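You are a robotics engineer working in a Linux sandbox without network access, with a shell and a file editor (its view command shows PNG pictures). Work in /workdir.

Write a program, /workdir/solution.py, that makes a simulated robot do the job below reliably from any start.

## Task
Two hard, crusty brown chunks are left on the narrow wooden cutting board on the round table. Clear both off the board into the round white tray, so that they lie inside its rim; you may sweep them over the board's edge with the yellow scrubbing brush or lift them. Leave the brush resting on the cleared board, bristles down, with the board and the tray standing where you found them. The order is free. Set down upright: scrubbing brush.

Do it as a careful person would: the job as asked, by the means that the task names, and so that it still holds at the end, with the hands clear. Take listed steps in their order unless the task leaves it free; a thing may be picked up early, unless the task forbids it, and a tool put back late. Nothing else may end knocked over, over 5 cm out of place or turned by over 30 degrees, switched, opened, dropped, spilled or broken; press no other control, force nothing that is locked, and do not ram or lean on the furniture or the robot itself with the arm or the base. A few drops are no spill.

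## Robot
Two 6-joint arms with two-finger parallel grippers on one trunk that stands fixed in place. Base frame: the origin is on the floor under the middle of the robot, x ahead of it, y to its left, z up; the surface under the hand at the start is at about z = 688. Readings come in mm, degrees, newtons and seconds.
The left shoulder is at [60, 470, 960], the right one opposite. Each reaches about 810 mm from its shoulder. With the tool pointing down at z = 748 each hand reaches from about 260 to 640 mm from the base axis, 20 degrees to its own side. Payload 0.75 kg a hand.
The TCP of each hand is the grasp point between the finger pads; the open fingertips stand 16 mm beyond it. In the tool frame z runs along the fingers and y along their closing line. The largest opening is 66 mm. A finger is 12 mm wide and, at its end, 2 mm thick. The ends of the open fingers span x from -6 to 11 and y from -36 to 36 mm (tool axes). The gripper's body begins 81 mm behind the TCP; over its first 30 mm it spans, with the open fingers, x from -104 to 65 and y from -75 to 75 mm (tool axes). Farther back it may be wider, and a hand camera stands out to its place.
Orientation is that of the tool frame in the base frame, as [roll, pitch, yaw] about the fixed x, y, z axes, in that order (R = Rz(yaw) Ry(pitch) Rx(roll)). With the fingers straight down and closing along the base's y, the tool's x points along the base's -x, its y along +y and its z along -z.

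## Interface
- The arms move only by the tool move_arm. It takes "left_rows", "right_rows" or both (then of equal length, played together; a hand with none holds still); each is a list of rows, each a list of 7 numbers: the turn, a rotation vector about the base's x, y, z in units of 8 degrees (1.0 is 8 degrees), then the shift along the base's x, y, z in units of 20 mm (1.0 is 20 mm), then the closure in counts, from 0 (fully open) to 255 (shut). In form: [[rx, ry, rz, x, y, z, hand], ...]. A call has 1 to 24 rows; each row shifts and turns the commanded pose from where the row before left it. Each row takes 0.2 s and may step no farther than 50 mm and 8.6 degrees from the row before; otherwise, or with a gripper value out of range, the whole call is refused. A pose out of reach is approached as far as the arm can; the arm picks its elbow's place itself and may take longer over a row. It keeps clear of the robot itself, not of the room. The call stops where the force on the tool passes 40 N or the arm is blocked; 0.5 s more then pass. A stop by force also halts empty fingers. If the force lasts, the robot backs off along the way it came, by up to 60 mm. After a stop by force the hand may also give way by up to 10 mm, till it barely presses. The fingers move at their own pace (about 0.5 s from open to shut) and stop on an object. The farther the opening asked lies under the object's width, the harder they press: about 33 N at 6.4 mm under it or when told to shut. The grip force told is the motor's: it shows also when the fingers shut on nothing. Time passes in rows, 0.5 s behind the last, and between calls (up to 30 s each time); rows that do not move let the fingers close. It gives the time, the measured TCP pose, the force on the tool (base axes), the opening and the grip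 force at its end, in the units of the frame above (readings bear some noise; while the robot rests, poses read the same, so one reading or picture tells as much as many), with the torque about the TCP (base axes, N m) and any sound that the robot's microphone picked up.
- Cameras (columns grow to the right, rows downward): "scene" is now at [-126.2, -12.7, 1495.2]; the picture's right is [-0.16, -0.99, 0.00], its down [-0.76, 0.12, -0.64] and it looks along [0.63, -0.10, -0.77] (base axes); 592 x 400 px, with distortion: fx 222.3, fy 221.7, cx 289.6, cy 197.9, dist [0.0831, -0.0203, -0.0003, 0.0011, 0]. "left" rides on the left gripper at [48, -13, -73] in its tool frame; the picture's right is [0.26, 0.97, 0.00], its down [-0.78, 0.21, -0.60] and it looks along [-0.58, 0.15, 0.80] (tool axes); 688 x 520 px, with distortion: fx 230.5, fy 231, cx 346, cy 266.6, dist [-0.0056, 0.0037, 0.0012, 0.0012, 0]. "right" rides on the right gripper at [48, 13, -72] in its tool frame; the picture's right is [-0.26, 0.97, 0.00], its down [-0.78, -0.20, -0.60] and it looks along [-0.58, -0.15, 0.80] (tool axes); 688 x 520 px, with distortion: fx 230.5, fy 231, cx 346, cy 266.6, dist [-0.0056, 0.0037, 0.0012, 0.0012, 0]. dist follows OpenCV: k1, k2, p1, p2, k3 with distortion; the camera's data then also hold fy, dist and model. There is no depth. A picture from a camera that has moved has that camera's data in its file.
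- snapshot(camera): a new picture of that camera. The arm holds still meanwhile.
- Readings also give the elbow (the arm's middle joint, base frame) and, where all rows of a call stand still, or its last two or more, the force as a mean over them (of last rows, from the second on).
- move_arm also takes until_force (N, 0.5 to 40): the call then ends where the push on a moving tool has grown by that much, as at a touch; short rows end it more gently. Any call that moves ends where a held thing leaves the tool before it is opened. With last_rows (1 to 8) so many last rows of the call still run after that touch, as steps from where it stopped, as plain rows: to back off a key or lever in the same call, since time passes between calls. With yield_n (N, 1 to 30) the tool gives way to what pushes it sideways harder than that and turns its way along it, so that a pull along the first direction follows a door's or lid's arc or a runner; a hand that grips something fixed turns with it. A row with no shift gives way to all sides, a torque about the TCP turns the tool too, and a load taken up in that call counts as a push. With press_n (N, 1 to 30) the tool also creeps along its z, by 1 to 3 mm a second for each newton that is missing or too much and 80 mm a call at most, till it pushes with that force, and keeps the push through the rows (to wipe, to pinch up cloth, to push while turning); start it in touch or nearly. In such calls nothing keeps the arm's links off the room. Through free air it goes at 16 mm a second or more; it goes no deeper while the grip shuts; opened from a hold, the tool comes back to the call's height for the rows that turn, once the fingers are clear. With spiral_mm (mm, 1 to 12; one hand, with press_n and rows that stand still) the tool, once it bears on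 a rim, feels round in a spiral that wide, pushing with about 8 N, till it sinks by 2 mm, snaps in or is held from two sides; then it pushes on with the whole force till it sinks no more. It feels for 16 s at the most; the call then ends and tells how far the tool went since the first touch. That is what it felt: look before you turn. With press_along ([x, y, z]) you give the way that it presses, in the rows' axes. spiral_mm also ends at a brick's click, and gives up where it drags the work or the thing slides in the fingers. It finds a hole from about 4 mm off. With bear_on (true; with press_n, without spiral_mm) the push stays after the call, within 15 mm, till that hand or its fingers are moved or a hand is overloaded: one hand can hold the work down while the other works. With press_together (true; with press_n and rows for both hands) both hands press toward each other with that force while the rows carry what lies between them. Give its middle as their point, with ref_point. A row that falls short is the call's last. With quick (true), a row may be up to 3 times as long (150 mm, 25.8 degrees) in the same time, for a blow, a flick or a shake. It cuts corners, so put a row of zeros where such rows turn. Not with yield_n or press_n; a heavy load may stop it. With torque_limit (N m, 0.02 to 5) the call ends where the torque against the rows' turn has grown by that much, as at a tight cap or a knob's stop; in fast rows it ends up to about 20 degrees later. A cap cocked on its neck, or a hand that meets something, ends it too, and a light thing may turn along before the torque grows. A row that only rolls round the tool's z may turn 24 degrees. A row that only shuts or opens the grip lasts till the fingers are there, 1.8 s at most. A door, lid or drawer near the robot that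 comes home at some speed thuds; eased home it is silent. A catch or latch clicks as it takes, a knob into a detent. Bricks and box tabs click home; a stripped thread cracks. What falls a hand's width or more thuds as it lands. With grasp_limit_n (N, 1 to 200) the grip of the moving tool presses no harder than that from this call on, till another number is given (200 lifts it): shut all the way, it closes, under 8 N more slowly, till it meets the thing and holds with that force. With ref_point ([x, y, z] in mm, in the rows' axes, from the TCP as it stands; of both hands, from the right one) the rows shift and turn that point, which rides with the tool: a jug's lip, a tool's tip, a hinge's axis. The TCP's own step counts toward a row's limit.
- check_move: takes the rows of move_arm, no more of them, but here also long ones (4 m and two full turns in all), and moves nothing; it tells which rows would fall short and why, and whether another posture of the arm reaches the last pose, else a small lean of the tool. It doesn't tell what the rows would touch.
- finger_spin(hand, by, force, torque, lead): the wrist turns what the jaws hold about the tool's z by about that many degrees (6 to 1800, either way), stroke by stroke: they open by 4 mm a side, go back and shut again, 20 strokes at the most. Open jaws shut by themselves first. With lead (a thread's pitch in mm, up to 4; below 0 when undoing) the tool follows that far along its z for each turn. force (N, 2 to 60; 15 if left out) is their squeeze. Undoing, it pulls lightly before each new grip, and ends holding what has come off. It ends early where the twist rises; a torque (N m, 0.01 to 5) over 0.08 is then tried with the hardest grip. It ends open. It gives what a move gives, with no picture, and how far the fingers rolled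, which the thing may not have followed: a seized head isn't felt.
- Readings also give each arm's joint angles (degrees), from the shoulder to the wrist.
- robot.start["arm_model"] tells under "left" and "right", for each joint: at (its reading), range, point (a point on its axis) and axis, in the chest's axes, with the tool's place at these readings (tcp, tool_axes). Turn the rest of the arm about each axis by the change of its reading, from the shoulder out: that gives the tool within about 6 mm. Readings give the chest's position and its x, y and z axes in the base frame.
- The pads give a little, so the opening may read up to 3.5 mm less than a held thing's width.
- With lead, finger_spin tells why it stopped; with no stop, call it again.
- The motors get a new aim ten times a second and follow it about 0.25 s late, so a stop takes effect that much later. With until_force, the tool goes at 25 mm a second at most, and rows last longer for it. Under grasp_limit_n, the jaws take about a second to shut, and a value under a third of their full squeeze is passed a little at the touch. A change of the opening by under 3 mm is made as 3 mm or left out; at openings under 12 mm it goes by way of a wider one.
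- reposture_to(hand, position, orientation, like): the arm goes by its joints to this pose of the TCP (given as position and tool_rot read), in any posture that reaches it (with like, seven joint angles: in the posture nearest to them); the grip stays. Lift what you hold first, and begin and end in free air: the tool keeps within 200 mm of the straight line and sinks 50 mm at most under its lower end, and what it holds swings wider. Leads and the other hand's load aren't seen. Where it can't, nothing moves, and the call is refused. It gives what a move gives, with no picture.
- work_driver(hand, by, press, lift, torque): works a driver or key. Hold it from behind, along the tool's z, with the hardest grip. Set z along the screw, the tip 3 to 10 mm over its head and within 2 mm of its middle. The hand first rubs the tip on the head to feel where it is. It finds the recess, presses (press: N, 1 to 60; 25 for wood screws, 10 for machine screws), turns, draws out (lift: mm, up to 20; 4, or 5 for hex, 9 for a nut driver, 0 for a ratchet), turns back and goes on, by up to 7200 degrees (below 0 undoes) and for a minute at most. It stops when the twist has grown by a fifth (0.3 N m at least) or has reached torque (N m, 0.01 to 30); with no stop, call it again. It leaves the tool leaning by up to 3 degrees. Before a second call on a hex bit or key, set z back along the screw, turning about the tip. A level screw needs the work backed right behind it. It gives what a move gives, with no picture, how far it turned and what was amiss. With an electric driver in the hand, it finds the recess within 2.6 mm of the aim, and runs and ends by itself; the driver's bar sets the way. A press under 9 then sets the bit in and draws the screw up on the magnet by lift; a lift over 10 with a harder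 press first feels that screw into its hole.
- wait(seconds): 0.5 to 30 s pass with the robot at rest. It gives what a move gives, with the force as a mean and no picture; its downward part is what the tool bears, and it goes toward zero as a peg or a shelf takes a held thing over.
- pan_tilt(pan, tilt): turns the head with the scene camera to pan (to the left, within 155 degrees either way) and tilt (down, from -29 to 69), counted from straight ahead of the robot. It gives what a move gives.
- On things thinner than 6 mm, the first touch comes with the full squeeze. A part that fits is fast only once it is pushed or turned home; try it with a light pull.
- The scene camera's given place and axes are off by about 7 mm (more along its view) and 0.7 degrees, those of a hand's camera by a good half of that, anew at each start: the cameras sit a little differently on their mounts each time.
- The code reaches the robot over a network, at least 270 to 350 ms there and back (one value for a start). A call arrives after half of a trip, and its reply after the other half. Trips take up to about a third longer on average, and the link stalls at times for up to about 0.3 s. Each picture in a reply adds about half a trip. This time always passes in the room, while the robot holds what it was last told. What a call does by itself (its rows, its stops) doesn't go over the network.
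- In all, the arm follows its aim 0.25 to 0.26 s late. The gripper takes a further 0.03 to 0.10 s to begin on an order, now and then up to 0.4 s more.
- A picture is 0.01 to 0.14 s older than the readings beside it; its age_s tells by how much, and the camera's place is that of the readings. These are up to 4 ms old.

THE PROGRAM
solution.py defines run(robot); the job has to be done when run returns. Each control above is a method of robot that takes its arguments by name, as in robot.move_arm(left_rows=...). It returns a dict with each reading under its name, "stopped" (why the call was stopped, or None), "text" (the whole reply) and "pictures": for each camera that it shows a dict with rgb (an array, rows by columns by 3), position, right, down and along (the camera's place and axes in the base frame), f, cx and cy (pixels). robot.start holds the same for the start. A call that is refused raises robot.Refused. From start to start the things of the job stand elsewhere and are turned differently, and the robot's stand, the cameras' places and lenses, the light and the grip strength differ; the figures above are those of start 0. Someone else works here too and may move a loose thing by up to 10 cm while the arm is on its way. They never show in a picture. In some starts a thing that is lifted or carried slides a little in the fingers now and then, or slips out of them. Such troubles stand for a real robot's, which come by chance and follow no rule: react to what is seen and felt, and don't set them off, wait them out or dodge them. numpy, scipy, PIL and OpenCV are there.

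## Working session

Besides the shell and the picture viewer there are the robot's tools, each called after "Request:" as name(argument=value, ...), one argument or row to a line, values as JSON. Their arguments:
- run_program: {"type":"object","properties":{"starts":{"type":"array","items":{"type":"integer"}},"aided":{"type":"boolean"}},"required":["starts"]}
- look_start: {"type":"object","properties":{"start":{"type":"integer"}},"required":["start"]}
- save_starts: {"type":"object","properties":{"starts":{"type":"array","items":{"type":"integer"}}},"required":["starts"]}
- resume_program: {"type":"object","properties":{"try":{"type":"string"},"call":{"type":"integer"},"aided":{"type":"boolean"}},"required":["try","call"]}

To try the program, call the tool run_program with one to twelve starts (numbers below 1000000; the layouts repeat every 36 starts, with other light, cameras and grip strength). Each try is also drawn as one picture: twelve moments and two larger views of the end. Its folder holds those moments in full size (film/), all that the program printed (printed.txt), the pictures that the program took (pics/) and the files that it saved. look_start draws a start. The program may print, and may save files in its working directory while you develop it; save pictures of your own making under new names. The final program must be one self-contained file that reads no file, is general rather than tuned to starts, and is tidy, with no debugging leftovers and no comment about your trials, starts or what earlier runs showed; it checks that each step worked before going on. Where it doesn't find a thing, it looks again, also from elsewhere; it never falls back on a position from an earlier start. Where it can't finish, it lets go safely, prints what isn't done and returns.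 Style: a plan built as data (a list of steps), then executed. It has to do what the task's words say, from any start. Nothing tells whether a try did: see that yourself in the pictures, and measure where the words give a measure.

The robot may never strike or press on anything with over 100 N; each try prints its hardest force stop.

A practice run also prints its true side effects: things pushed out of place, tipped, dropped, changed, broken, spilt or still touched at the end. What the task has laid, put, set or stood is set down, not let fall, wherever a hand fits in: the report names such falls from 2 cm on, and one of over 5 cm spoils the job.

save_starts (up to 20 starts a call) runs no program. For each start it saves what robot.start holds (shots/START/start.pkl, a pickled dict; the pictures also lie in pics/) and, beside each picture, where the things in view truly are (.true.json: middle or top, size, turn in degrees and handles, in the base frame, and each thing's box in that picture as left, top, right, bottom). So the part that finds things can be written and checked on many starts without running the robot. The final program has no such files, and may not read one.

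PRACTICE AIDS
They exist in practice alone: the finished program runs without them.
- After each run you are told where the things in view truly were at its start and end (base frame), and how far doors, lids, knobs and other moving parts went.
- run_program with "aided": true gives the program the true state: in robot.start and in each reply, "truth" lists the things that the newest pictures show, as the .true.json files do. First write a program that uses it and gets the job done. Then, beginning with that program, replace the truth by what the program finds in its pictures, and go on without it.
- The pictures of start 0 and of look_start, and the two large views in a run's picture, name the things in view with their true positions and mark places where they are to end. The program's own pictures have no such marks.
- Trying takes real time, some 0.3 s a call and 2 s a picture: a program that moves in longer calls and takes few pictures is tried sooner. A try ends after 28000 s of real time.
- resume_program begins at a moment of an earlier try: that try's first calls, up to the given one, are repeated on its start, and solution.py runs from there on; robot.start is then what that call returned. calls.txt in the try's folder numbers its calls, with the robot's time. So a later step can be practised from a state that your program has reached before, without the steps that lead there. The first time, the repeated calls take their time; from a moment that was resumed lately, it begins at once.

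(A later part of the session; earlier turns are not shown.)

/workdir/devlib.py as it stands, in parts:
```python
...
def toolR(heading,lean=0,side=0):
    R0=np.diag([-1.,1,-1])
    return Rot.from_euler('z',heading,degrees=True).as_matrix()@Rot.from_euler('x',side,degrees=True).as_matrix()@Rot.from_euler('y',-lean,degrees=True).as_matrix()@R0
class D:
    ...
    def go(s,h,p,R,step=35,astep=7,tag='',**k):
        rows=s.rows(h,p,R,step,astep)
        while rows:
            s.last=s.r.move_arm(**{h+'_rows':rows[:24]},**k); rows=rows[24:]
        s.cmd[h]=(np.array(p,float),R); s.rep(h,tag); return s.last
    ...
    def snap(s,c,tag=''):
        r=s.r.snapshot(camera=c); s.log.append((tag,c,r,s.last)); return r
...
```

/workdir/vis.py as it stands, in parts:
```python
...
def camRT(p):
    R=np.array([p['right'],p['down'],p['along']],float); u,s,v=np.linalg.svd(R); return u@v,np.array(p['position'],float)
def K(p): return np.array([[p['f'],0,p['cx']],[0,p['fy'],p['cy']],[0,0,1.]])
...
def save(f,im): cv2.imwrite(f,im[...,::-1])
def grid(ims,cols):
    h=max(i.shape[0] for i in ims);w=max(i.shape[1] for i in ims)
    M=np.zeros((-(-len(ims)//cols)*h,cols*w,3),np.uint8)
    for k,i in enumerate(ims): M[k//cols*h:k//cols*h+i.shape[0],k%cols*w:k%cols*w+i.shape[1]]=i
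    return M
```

View /workdir/v/a.png

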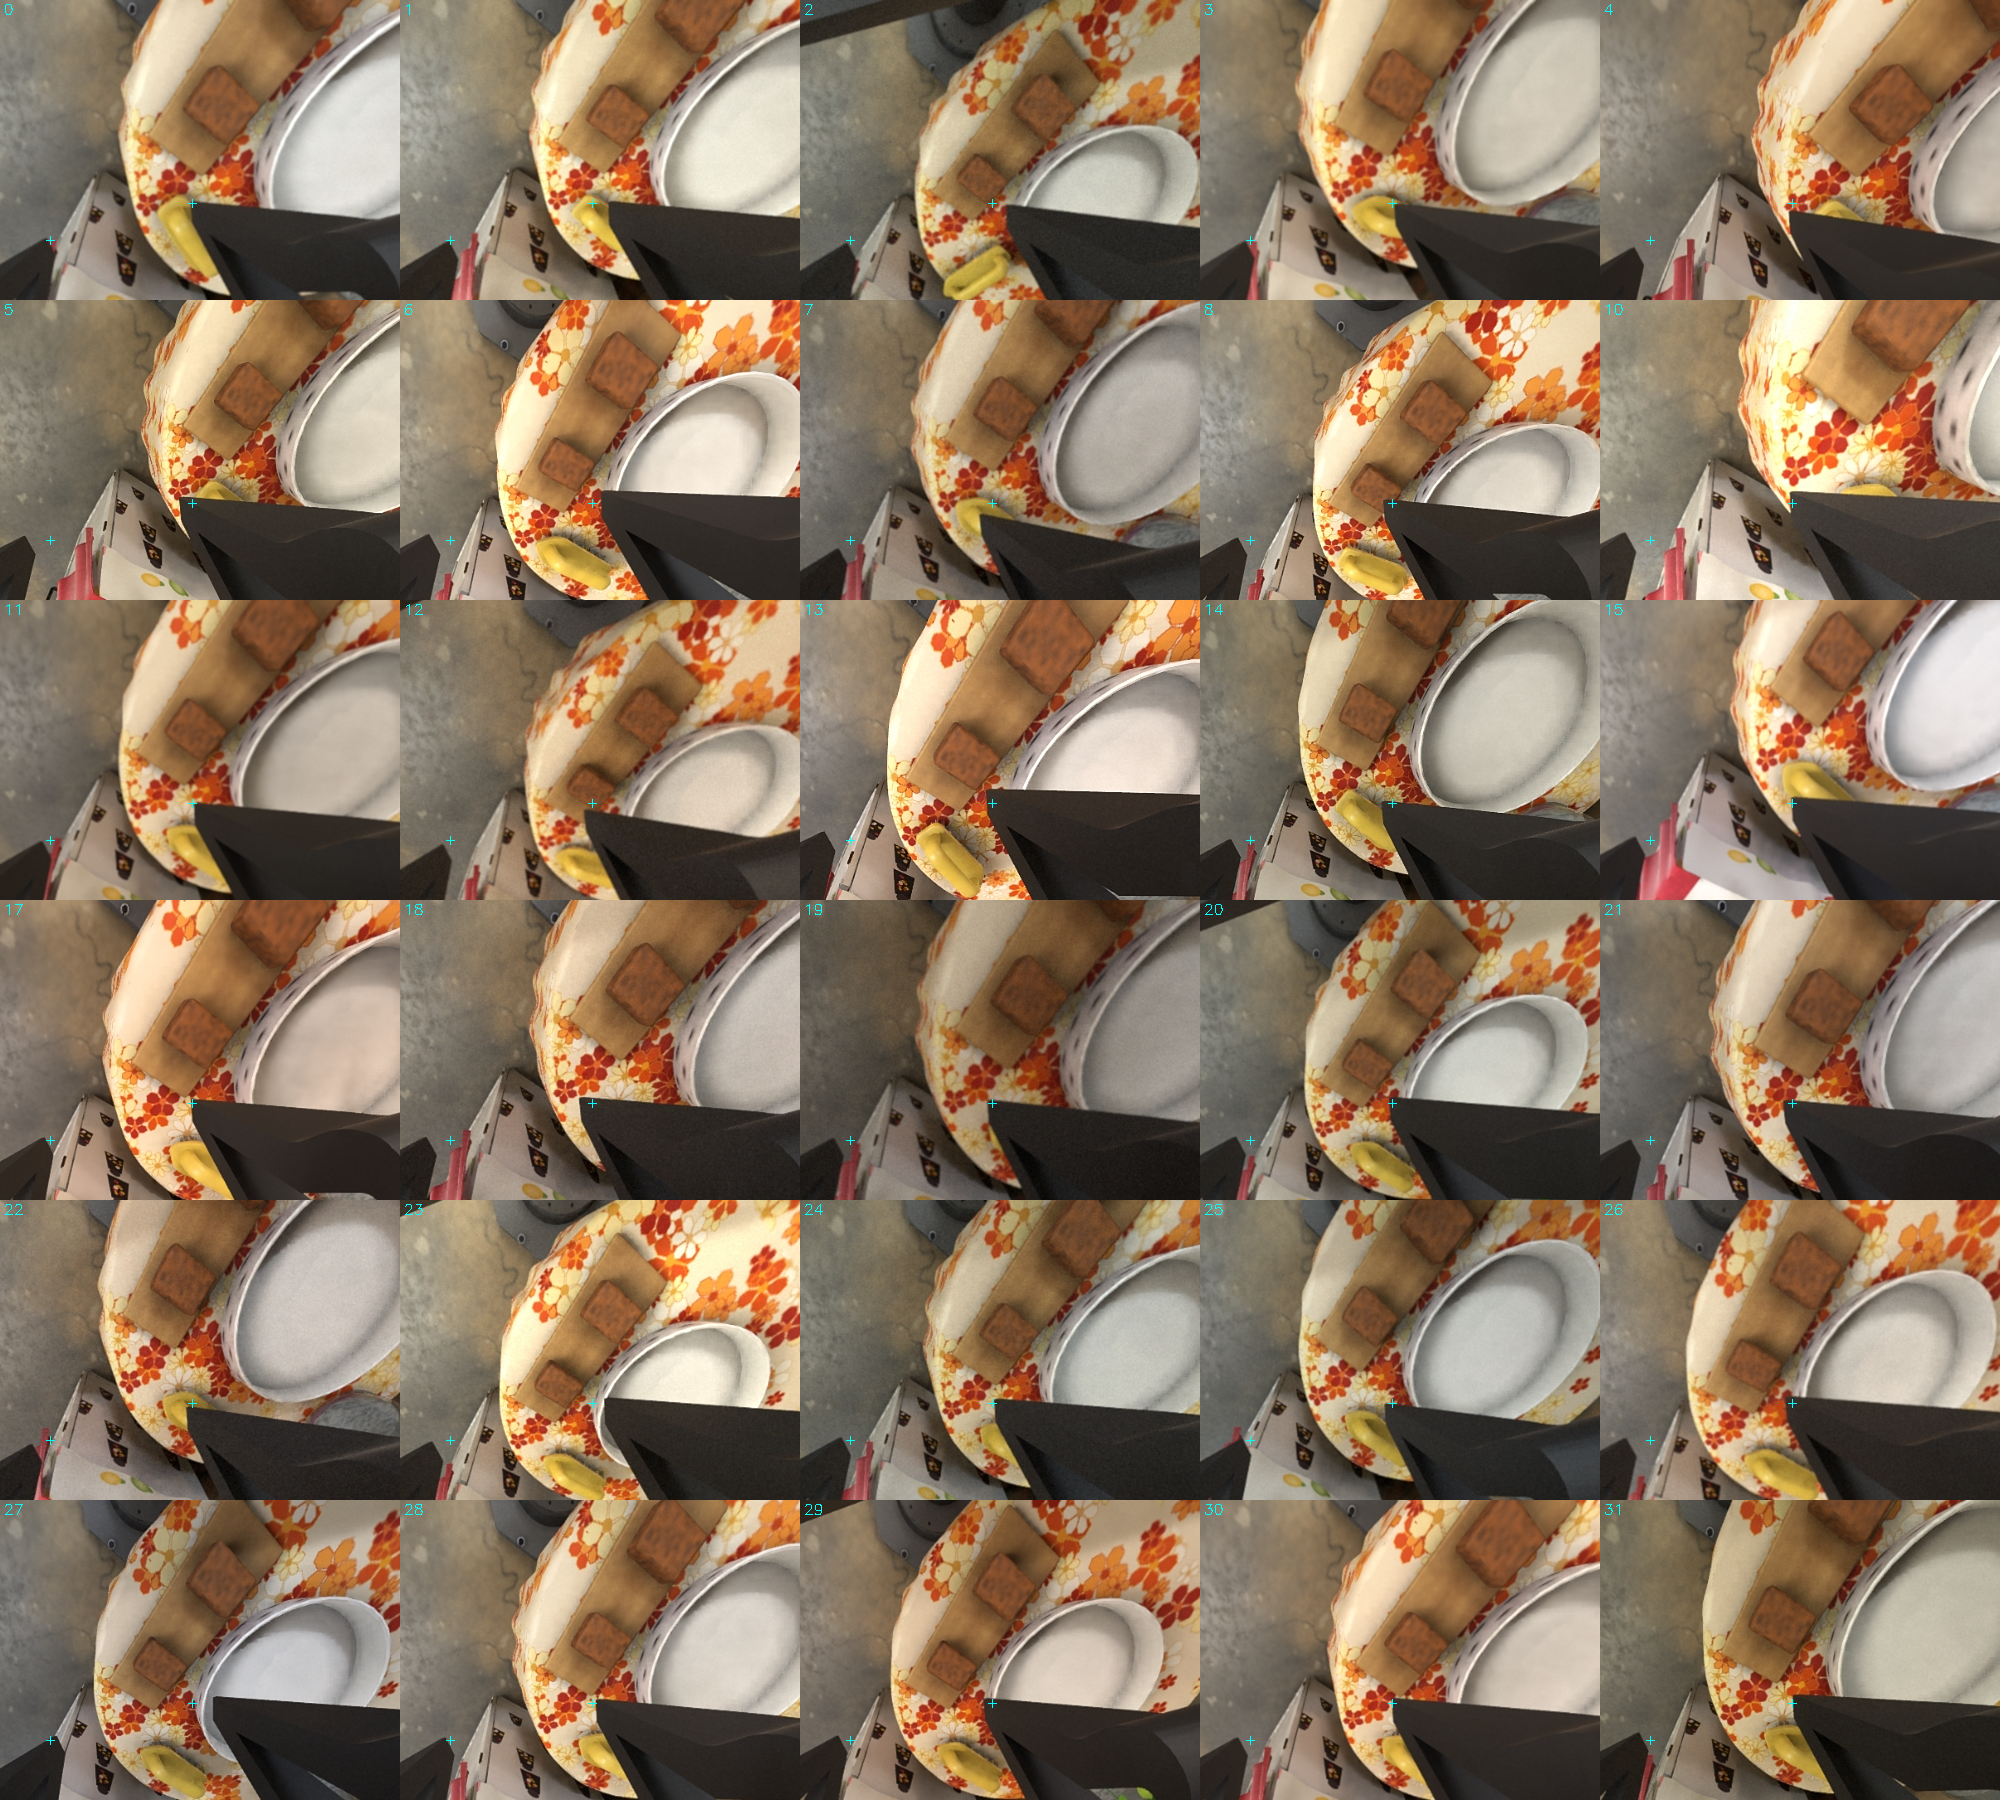

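```bash
cd /workdir; cat > reg.py <<'E'
import numpy as np, cv2, pickle, json, time
from scipy.optimize import least_squares
from scipy.spatial.transform import Rotation
def rotation(v): return Rotation.from_rotvec(v,degrees=True).as_matrix()
class View:
    def __init__(s,p,doubt):
        s.rgb=p['rgb']; s.f=np.array([p['f'],p['fy']]); s.c=np.array([p['cx'],p['cy']]); s.dist=np.array(p['dist'],float)
        s.R=Rotation.from_matrix(np.array([p['right'],p['down'],p['along']]).T).as_matrix(); s.t=np.array(p['position'],float)
        s.R0,s.t0=s.R,s.t; s.doubt=np.repeat(doubt,3); s.x=np.zeros(6)
        s.ink=np.log(s.rgb[...,1:].astype(np.float32)+20)
    def set(s,x): s.x=np.array(x); s.R=rotation(x[:3])@s.R0; s.t=s.t0+x[3:]
    def project(s,P):
        Q=(P-s.t)@s.R; z=np.maximum(Q[...,2],1); x=Q[...,0]/z; y=Q[...,1]/z
        k1,k2,p1,p2,_=s.dist; r=np.minimum(x*x+y*y,4); k=1+r*(k1+r*k2)
        return np.stack([x*k+2*p1*x*y+p2*(r+2*x*x),y*k+p1*(r+2*y*y)+2*p2*x*y],-1)*s.f+s.c
    def rays(s,px):
        n=cv2.undistortPoints(((np.asarray(px,float)-s.c)/s.f).reshape(-1,1,2),np.eye(3),s.dist)[:,0]
        return np.c_[n,np.ones(len(n))]
    def hit(s,rays,z):
        d=rays@s.R.T; return s.t+d*((z-s.t[2])/d[:,2])[:,None]
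    def sample(s,img,P,border=0):
        q=s.project(P).astype(np.float32)
        return cv2.remap(img,q[...,0],q[...,1],cv2.INTER_LINEAR,borderMode=cv2.BORDER_CONSTANT,borderValue=border)
def grid3(c,half,step,z):
    a=np.arange(-half,half+.1,step); X,Y=np.meshgrid(c[0]+a,c[1]+a); return np.dstack([X,Y,np.full_like(X,z)])
def usable(v):
    rgb=cv2.GaussianBlur(v.rgb,(0,0),1).astype(np.float32); r,g,b=cv2.split(rgb)
    flower=(r>1.7*g)&(r>3.2*b)&(r>70)
    return flower.astype(np.float32),((r-b)>0.08*r+4).astype(np.float32)
def match(a,b,c,z,step,reach,half=10):
    G=grid3(c,330,step,z)
    A,B=[cv2.GaussianBlur(v.sample(v.ink,G),(0,0),0.8) for v in (a,b)]
    k=np.ones((2*half+1,)*2,np.uint8)
    fl,ok=usable(a)
    m=(cv2.blur(a.sample(ok,G),k.shape)>0.97)&(cv2.blur(a.sample(fl,G),(4*half,4*half))>0.03)
    n=int(reach/step); e=half+n
    m[:e]=m[-e-1:]=False; m[:,:e]=m[:,-e-1:]=False
    pts=cv2.goodFeaturesToTrack(A[...,1].copy(),400,0.01,half*0.8,mask=m.astype(np.uint8),blockSize=9)
    pa,pb=[],[]
    for u,w in ([] if pts is None else pts[:,0].astype(int)):
        S=cv2.matchTemplate(B[w-e:w+e+1,u-e:u+e+1],A[w-half:w+half+1,u-half:u+half+1],cv2.TM_CCOEFF_NORMED)
        _,best,_,(i,j)=cv2.minMaxLoc(S)
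        if best<0.8 or min(i,j)==0 or max(i,j)==2*n: continue
        di=(S[j,i-1]-S[j,i+1])/(2*(S[j,i-1]+S[j,i+1]-2*best)-1e-9); dj=(S[j-1,i]-S[j+1,i])/(2*(S[j-1,i]+S[j+1,i]-2*best)-1e-9)
        pa.append(G[w,u]); pb.append(G[w,u]+[(i+di-n)*step,(j+dj-n)*step,0])
    if not pa: return None
    return a,b,a.rays(a.project(np.array(pa))),b.project(np.array(pb))
def adjust(free,M,z,zfree,scales):
    def res(x,sc):
        for i,v in enumerate(free): v.set(x[6*i:6*i+6])
        zz=z+x[-1]*zfree
        e=np.vstack([b.project(a.hit(ra,zz))-pb for a,b,ra,pb in M])
        n=np.linalg.norm(e,axis=1,keepdims=True)+1e-9
        return np.r_[(e/n*np.sqrt(np.log1p((n/sc)**2))).ravel(),np.concatenate([v.x/v.doubt for v in free]),x[-1]/30]
    x=np.r_[np.concatenate([v.x for v in free]),0]
    for sc in scales: x=least_squares(res,x,args=(sc,),max_nfev=25).x
    res(x,1); zz=z+x[-1]*zfree
    return zz,[np.linalg.norm(b.project(a.hit(ra,zz))-pb,axis=1) for a,b,ra,pb in M]
E
cat > o3.py <<'E'
from reg import *
import vis
L=pickle.load(open('runs/003_start0/log.pkl','rb'))
V={}
for i,(tag,c,r,last) in enumerate(L):
    V[f'{i}{c[0]}{tag}']=View(r['pictures'][c],[0.7,7] if c=='scene' else [3,7])
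print(list(V))
names=list(V); base=[V[names[i]] for i in(0,1,3,12,15)]
z=688;c=[450,20]
for step,reach,sc in[(2.5,55,(12,4,2)),(1.5,12,(2,1)),(1,4,(.7,))]:
    t=time.time()
    M=[m for i,a in enumerate(base) for b in base[:i] if (m:=match(a,b,c,z,step,reach))]
    z,e=adjust(base,M,z,1,sc); print(z,[(len(x),int((x<1).sum())) for x in e],time.time()-t)
    for v in base: print('  ',v.x.round(1))
for n,v in V.items():
    if v in base: continue
    t=time.time()
    for step,reach,sc in[(2,40,(15,5,2)),(1,5,(2,1))]:
        M=[m for b in base[1:] if (m:=match(v,b,c,z,step,reach))]
        if not M: break
        _,e=adjust([v],M,z,0,sc)
    print(n,v.x.round(1),[(len(x),int((x<1).sum())) for x in e],round(time.time()-t,1))
pickle.dump((V,z),open('V0.pkl','wb'))
ims=[v.sample(v.rgb,grid3(c,330,1,z)) for v in base+[V[names[5]]]]
vis.save('v/a.png',vis.grid(ims,3))
E
python3 o3.py
```

```text
['0sscene', '1rb950', '2sb950', '3rb850', '4rk830', '5rk790', '6rk790l', '7rk830l', '8rk830', '9rk790', '10rk790l', '11rk830l', '12rbr900', '13sbr900', '14rbr840', '15rbr840s', '16rbr820s', '17rbr830b', '18rtr', '19str', '20llv']
695.8543908386483 [(27, 23), (10, 10), (23, 19), (15, 10), (5, 3), (3, 1), (14, 10), (13, 11), (8, 6), (19, 15)] 0.6885826587677002
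   [-0.1  0.7 -0.5 -2.  -0.7 -2.5]
   [-0.9 -1.4  1.8 -0.   1.6  1.3]
   [-0.8 -1.3  2.3  0.9  0.6  0.1]
   [-1.4 -1.   1.9 -2.  -1.4 -0. ]
   [-0.9 -1.1  1.6  3.2 -0.1  0.6]
694.5085001453718 [(76, 68), (50, 47), (80, 72), (52, 49), (46, 40), (22, 19), (36, 32), (37, 28), (26, 16), (45, 35)] 1.141057014465332
   [-0.4  0.8 -0.4 -1.4  1.  -3. ]
   [-1.3 -1.1  2.  -0.3  0.8  1.9]
   [-1.2 -1.1  2.4 -0.5 -0.3  0.6]
   [-1.8 -1.   2.1 -2.8 -1.6 -0.9]
   [-1.5 -0.6  2.   5.   0.1  1.4]
694.0661716836719 [(170, 169), (120, 120), (190, 185), (81, 81), (103, 97), (59, 50), (75, 75), (92, 82), (59, 50), (95, 85)] 1.9594166278839111
   [-0.7  0.8 -0.3 -1.8  2.6 -4.4]
   [-1.5 -1.1  2.  -0.9  0.6  1.7]
   [-1.4 -1.1  2.5 -1.1 -0.8  0.5]
   [-2.  -0.9  2.3 -2.4 -1.9 -0.1]
   [-1.8 -0.4  2.3  6.1 -0.5  2.2]
2sb950 [-0.5  0.8 -0.3 -1.2 -0.6 -2.6] [(118, 89), (95, 60), (50, 25), (46, 18)] 1.2
4rk830 [-1.4 -0.8  2.6 -0.2 -1.6  0.7] [(179, 170), (152, 130), (113, 105), (84, 72)] 1.0
5rk790 [-1.4 -0.8  2.7 -0.4 -2.   0.4] [(140, 132), (114, 105), (111, 105), (80, 74)] 0.9
6rk790l [-1.6 -1.   3.  -2.6 -2.9 -1.3] [(108, 99), (88, 81), (87, 73), (67, 62)] 0.9
7rk830l [-1.6 -1.1  2.9 -2.2 -3.  -1.2] [(142, 136), (119, 102), (109, 88), (80, 74)] 0.9
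8rk830 [-1.2 -1.2  2.5 -0.8 -0.3  0. ] [(114, 111), (112, 102), (18, 11), (37, 33)] 0.9
9rk790 [-1.3 -1.1  2.6 -1.3 -0.2 -0.6] [(79, 75), (85, 79), (13, 11), (29, 22)] 0.8
10rk790l [-1.5 -1.3  2.9 -2.8 -1.6 -2.6] [(59, 57), (66, 63), (3, 2), (6, 3)] 0.7
11rk830l [-1.4 -1.5  2.7 -3.2 -1.6 -1.9] [(113, 105), (105, 95), (23, 16), (39, 34)] 0.9
13sbr900 [-0.6  0.9 -0.3 -0.7  0.3 -1.7] [(133, 94), (100, 60), (68, 41), (49, 20)] 1.2
14rbr840 [-2.1 -1.   2.4 -2.6 -1.9 -1.2] [(66, 61), (33, 27), (117, 109), (55, 50)] 0.9
16rbr820s [-1.5 -0.4  2.6  7.  -0.9  0.4] [(45, 37), (33, 29), (37, 31), (63, 45)] 1.0
17rbr830b [-1.7 -0.7  2.7 -1.9 -2.6 -0.2] [(130, 118), (102, 91), (104, 93), (76, 62)] 0.9
18rtr [-1.3 -1.4  2.3 -1.3 -2.5 -0.5] [(41, 37), (11, 11), (56, 52), (29, 26)] 0.8
19str [-0.7  1.1 -0.3  2.2  2.5 -0.1] [(91, 57), (65, 30), (24, 4), (51, 22)] 1.1
20llv [ 0.   0.8  3.3 -5.9  1.6  1.3] [(30, 24), (18, 11), (2, 0), (1, 0)] 1.1
```

View /workdir/v/a.png

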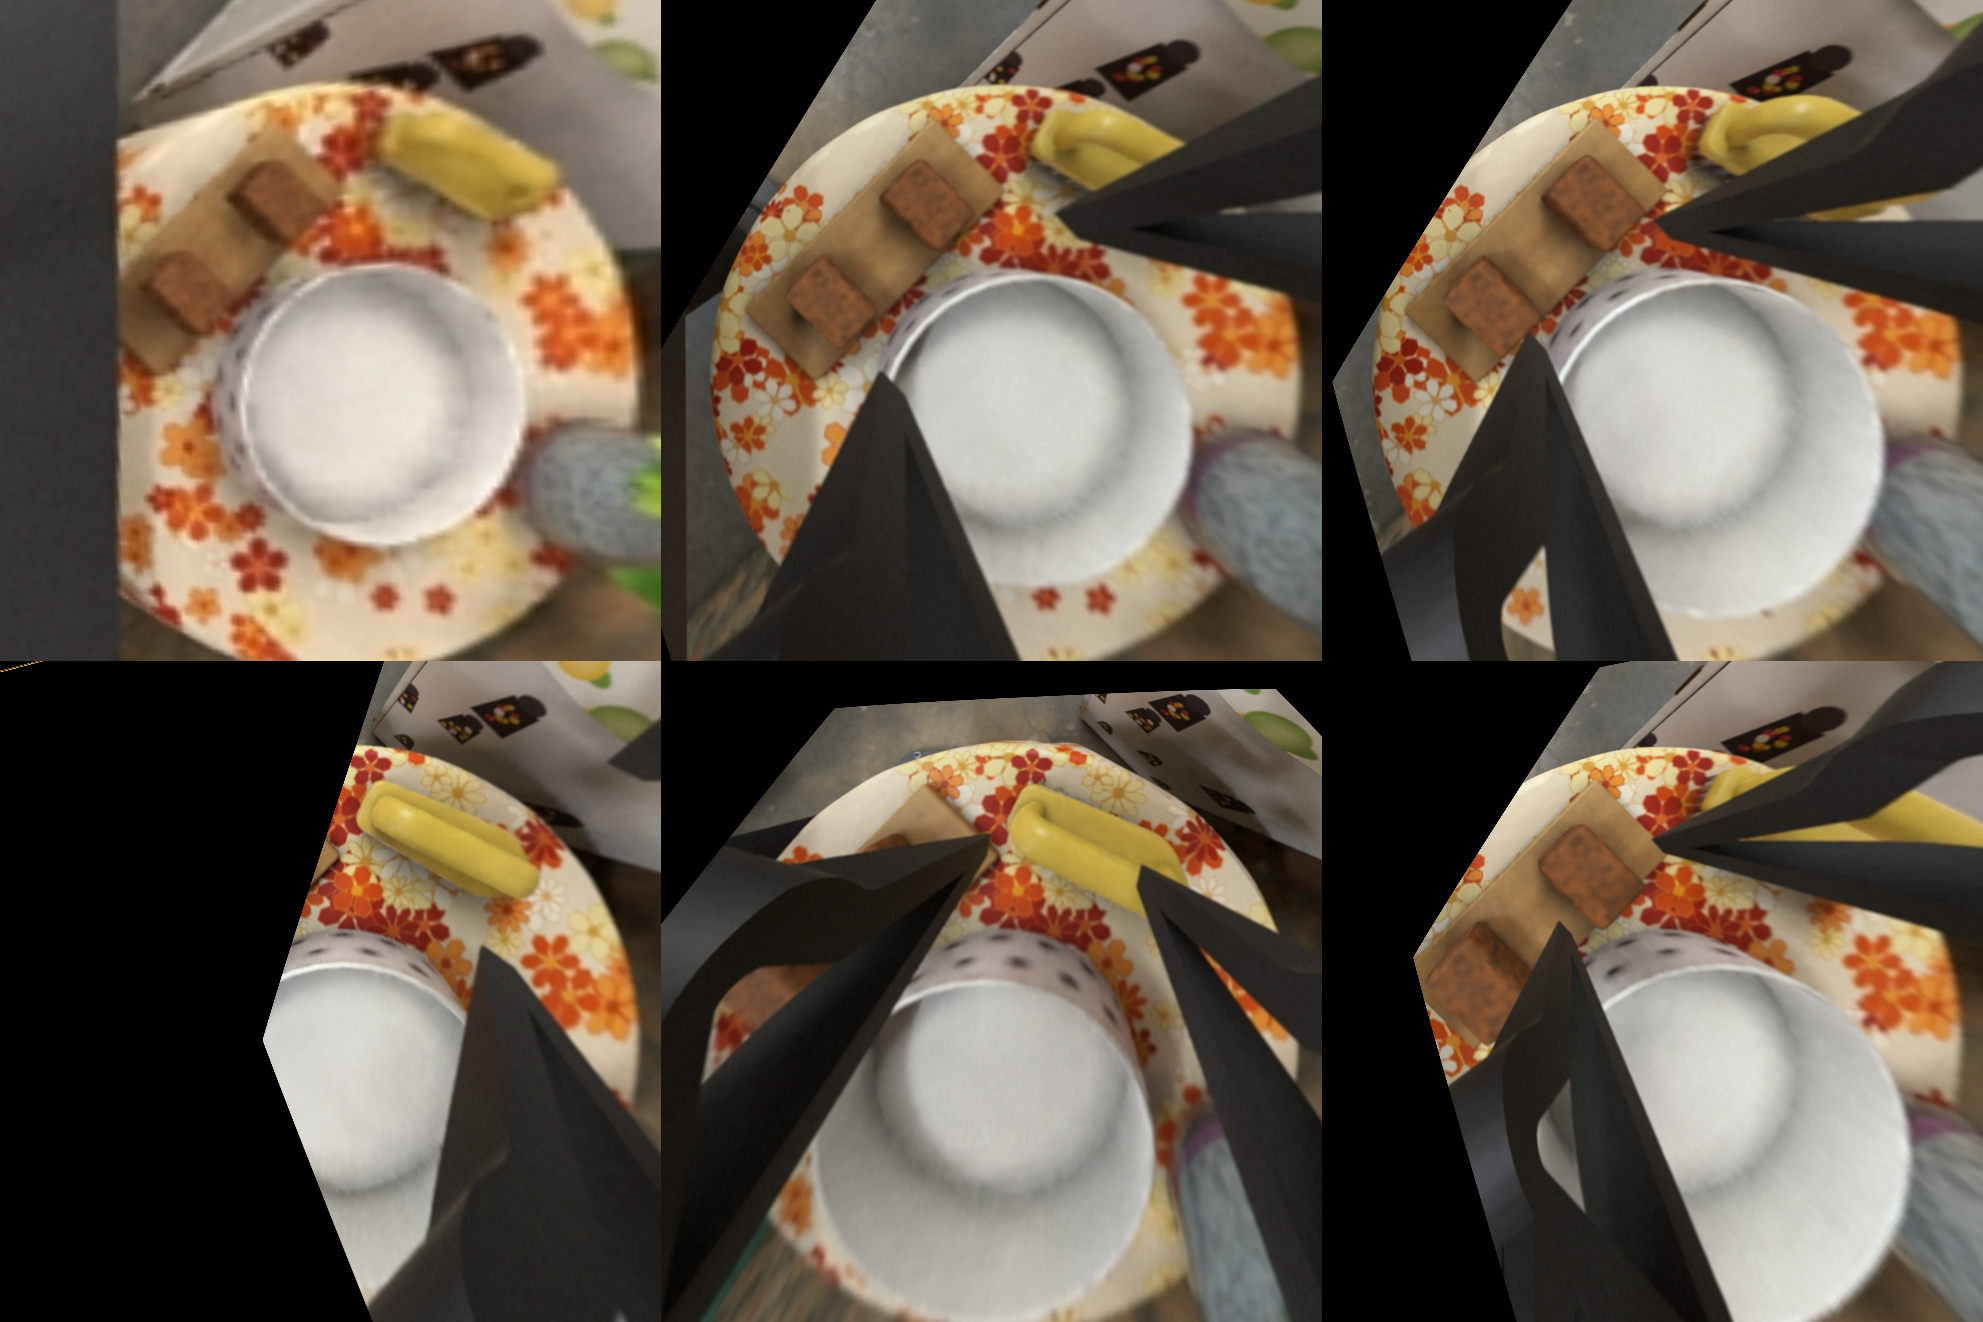

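```bash
cd /workdir; cat > explore2.py <<'E'
def run(robot):
    d=D(robot)
    T={}
    for t in robot.start['truth']: T.setdefault(t['name'],[]).append(t)
    p,R=d.cmd['left']; s=np.array([60,470.]); u=(p[:2]-s)/np.linalg.norm(p[:2]-s)
    d.go('left',[*(s+220*u),1060],R,tag='park')
    d.snap('scene','scene')
    s=np.array([60,-470.]); t=np.array(T['round tray'][0]['centre'][:2]); a=np.degrees(np.arctan2(*(t-s)[::-1]))
    def U(a): return np.array([np.cos(np.radians(a)),np.sin(np.radians(a))])
    for da,dist,z,lean in[(-20,230,960,-5),(15,200,1000,-5),(50,240,960,-5)]:
        p=t-dist*U(a+da); h=np.degrees(np.arctan2(*(p-s)[::-1]))
        d.go('right',[*p,z],toolR(h,lean),tag='sv'); d.snap('right','sv')
    b=T['scrubbing brush'][0]; c=np.array(b['centre']); h0=np.degrees(np.arctan2(*(c[:2]-s)[::-1])); h=h0+(b['yaw']-h0+90)%180-90
    def at(c,z,h,lean,back,tag):
        R=toolR(h,lean); p=np.array([c[0],c[1],z])-back*R[:,2]
        if np.linalg.norm(p-200*R[:,2]-[60,-470,960])>590: print('skip',tag); return
        d.go('right',p,R,tag=tag); d.snap('right',tag)
    at(c,774,h,25,110,'br110'); at(c,774,h,25,45,'br45')
    at(c[:2]-70*U(h0),860,h0+60,0,0,'brs1'); at(c[:2]-100*U(h0+60),830,h0+70,0,0,'brs2');at(c[:2]-100*U(h0),860,h0,0,0,'brs3')
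    for k in T['panela block']:
        at(k['centre'],738,45,22,110,'k110'); at(k['centre'],738,45,22,45,'k45')
    at(k['centre'],738,45,22,110,'k110')
    at(t-40*U(a),810,a,22,0,'tray')
    d.save()
E
cat devlib.py explore2.py > solution.py
```

```text
(no output)
```

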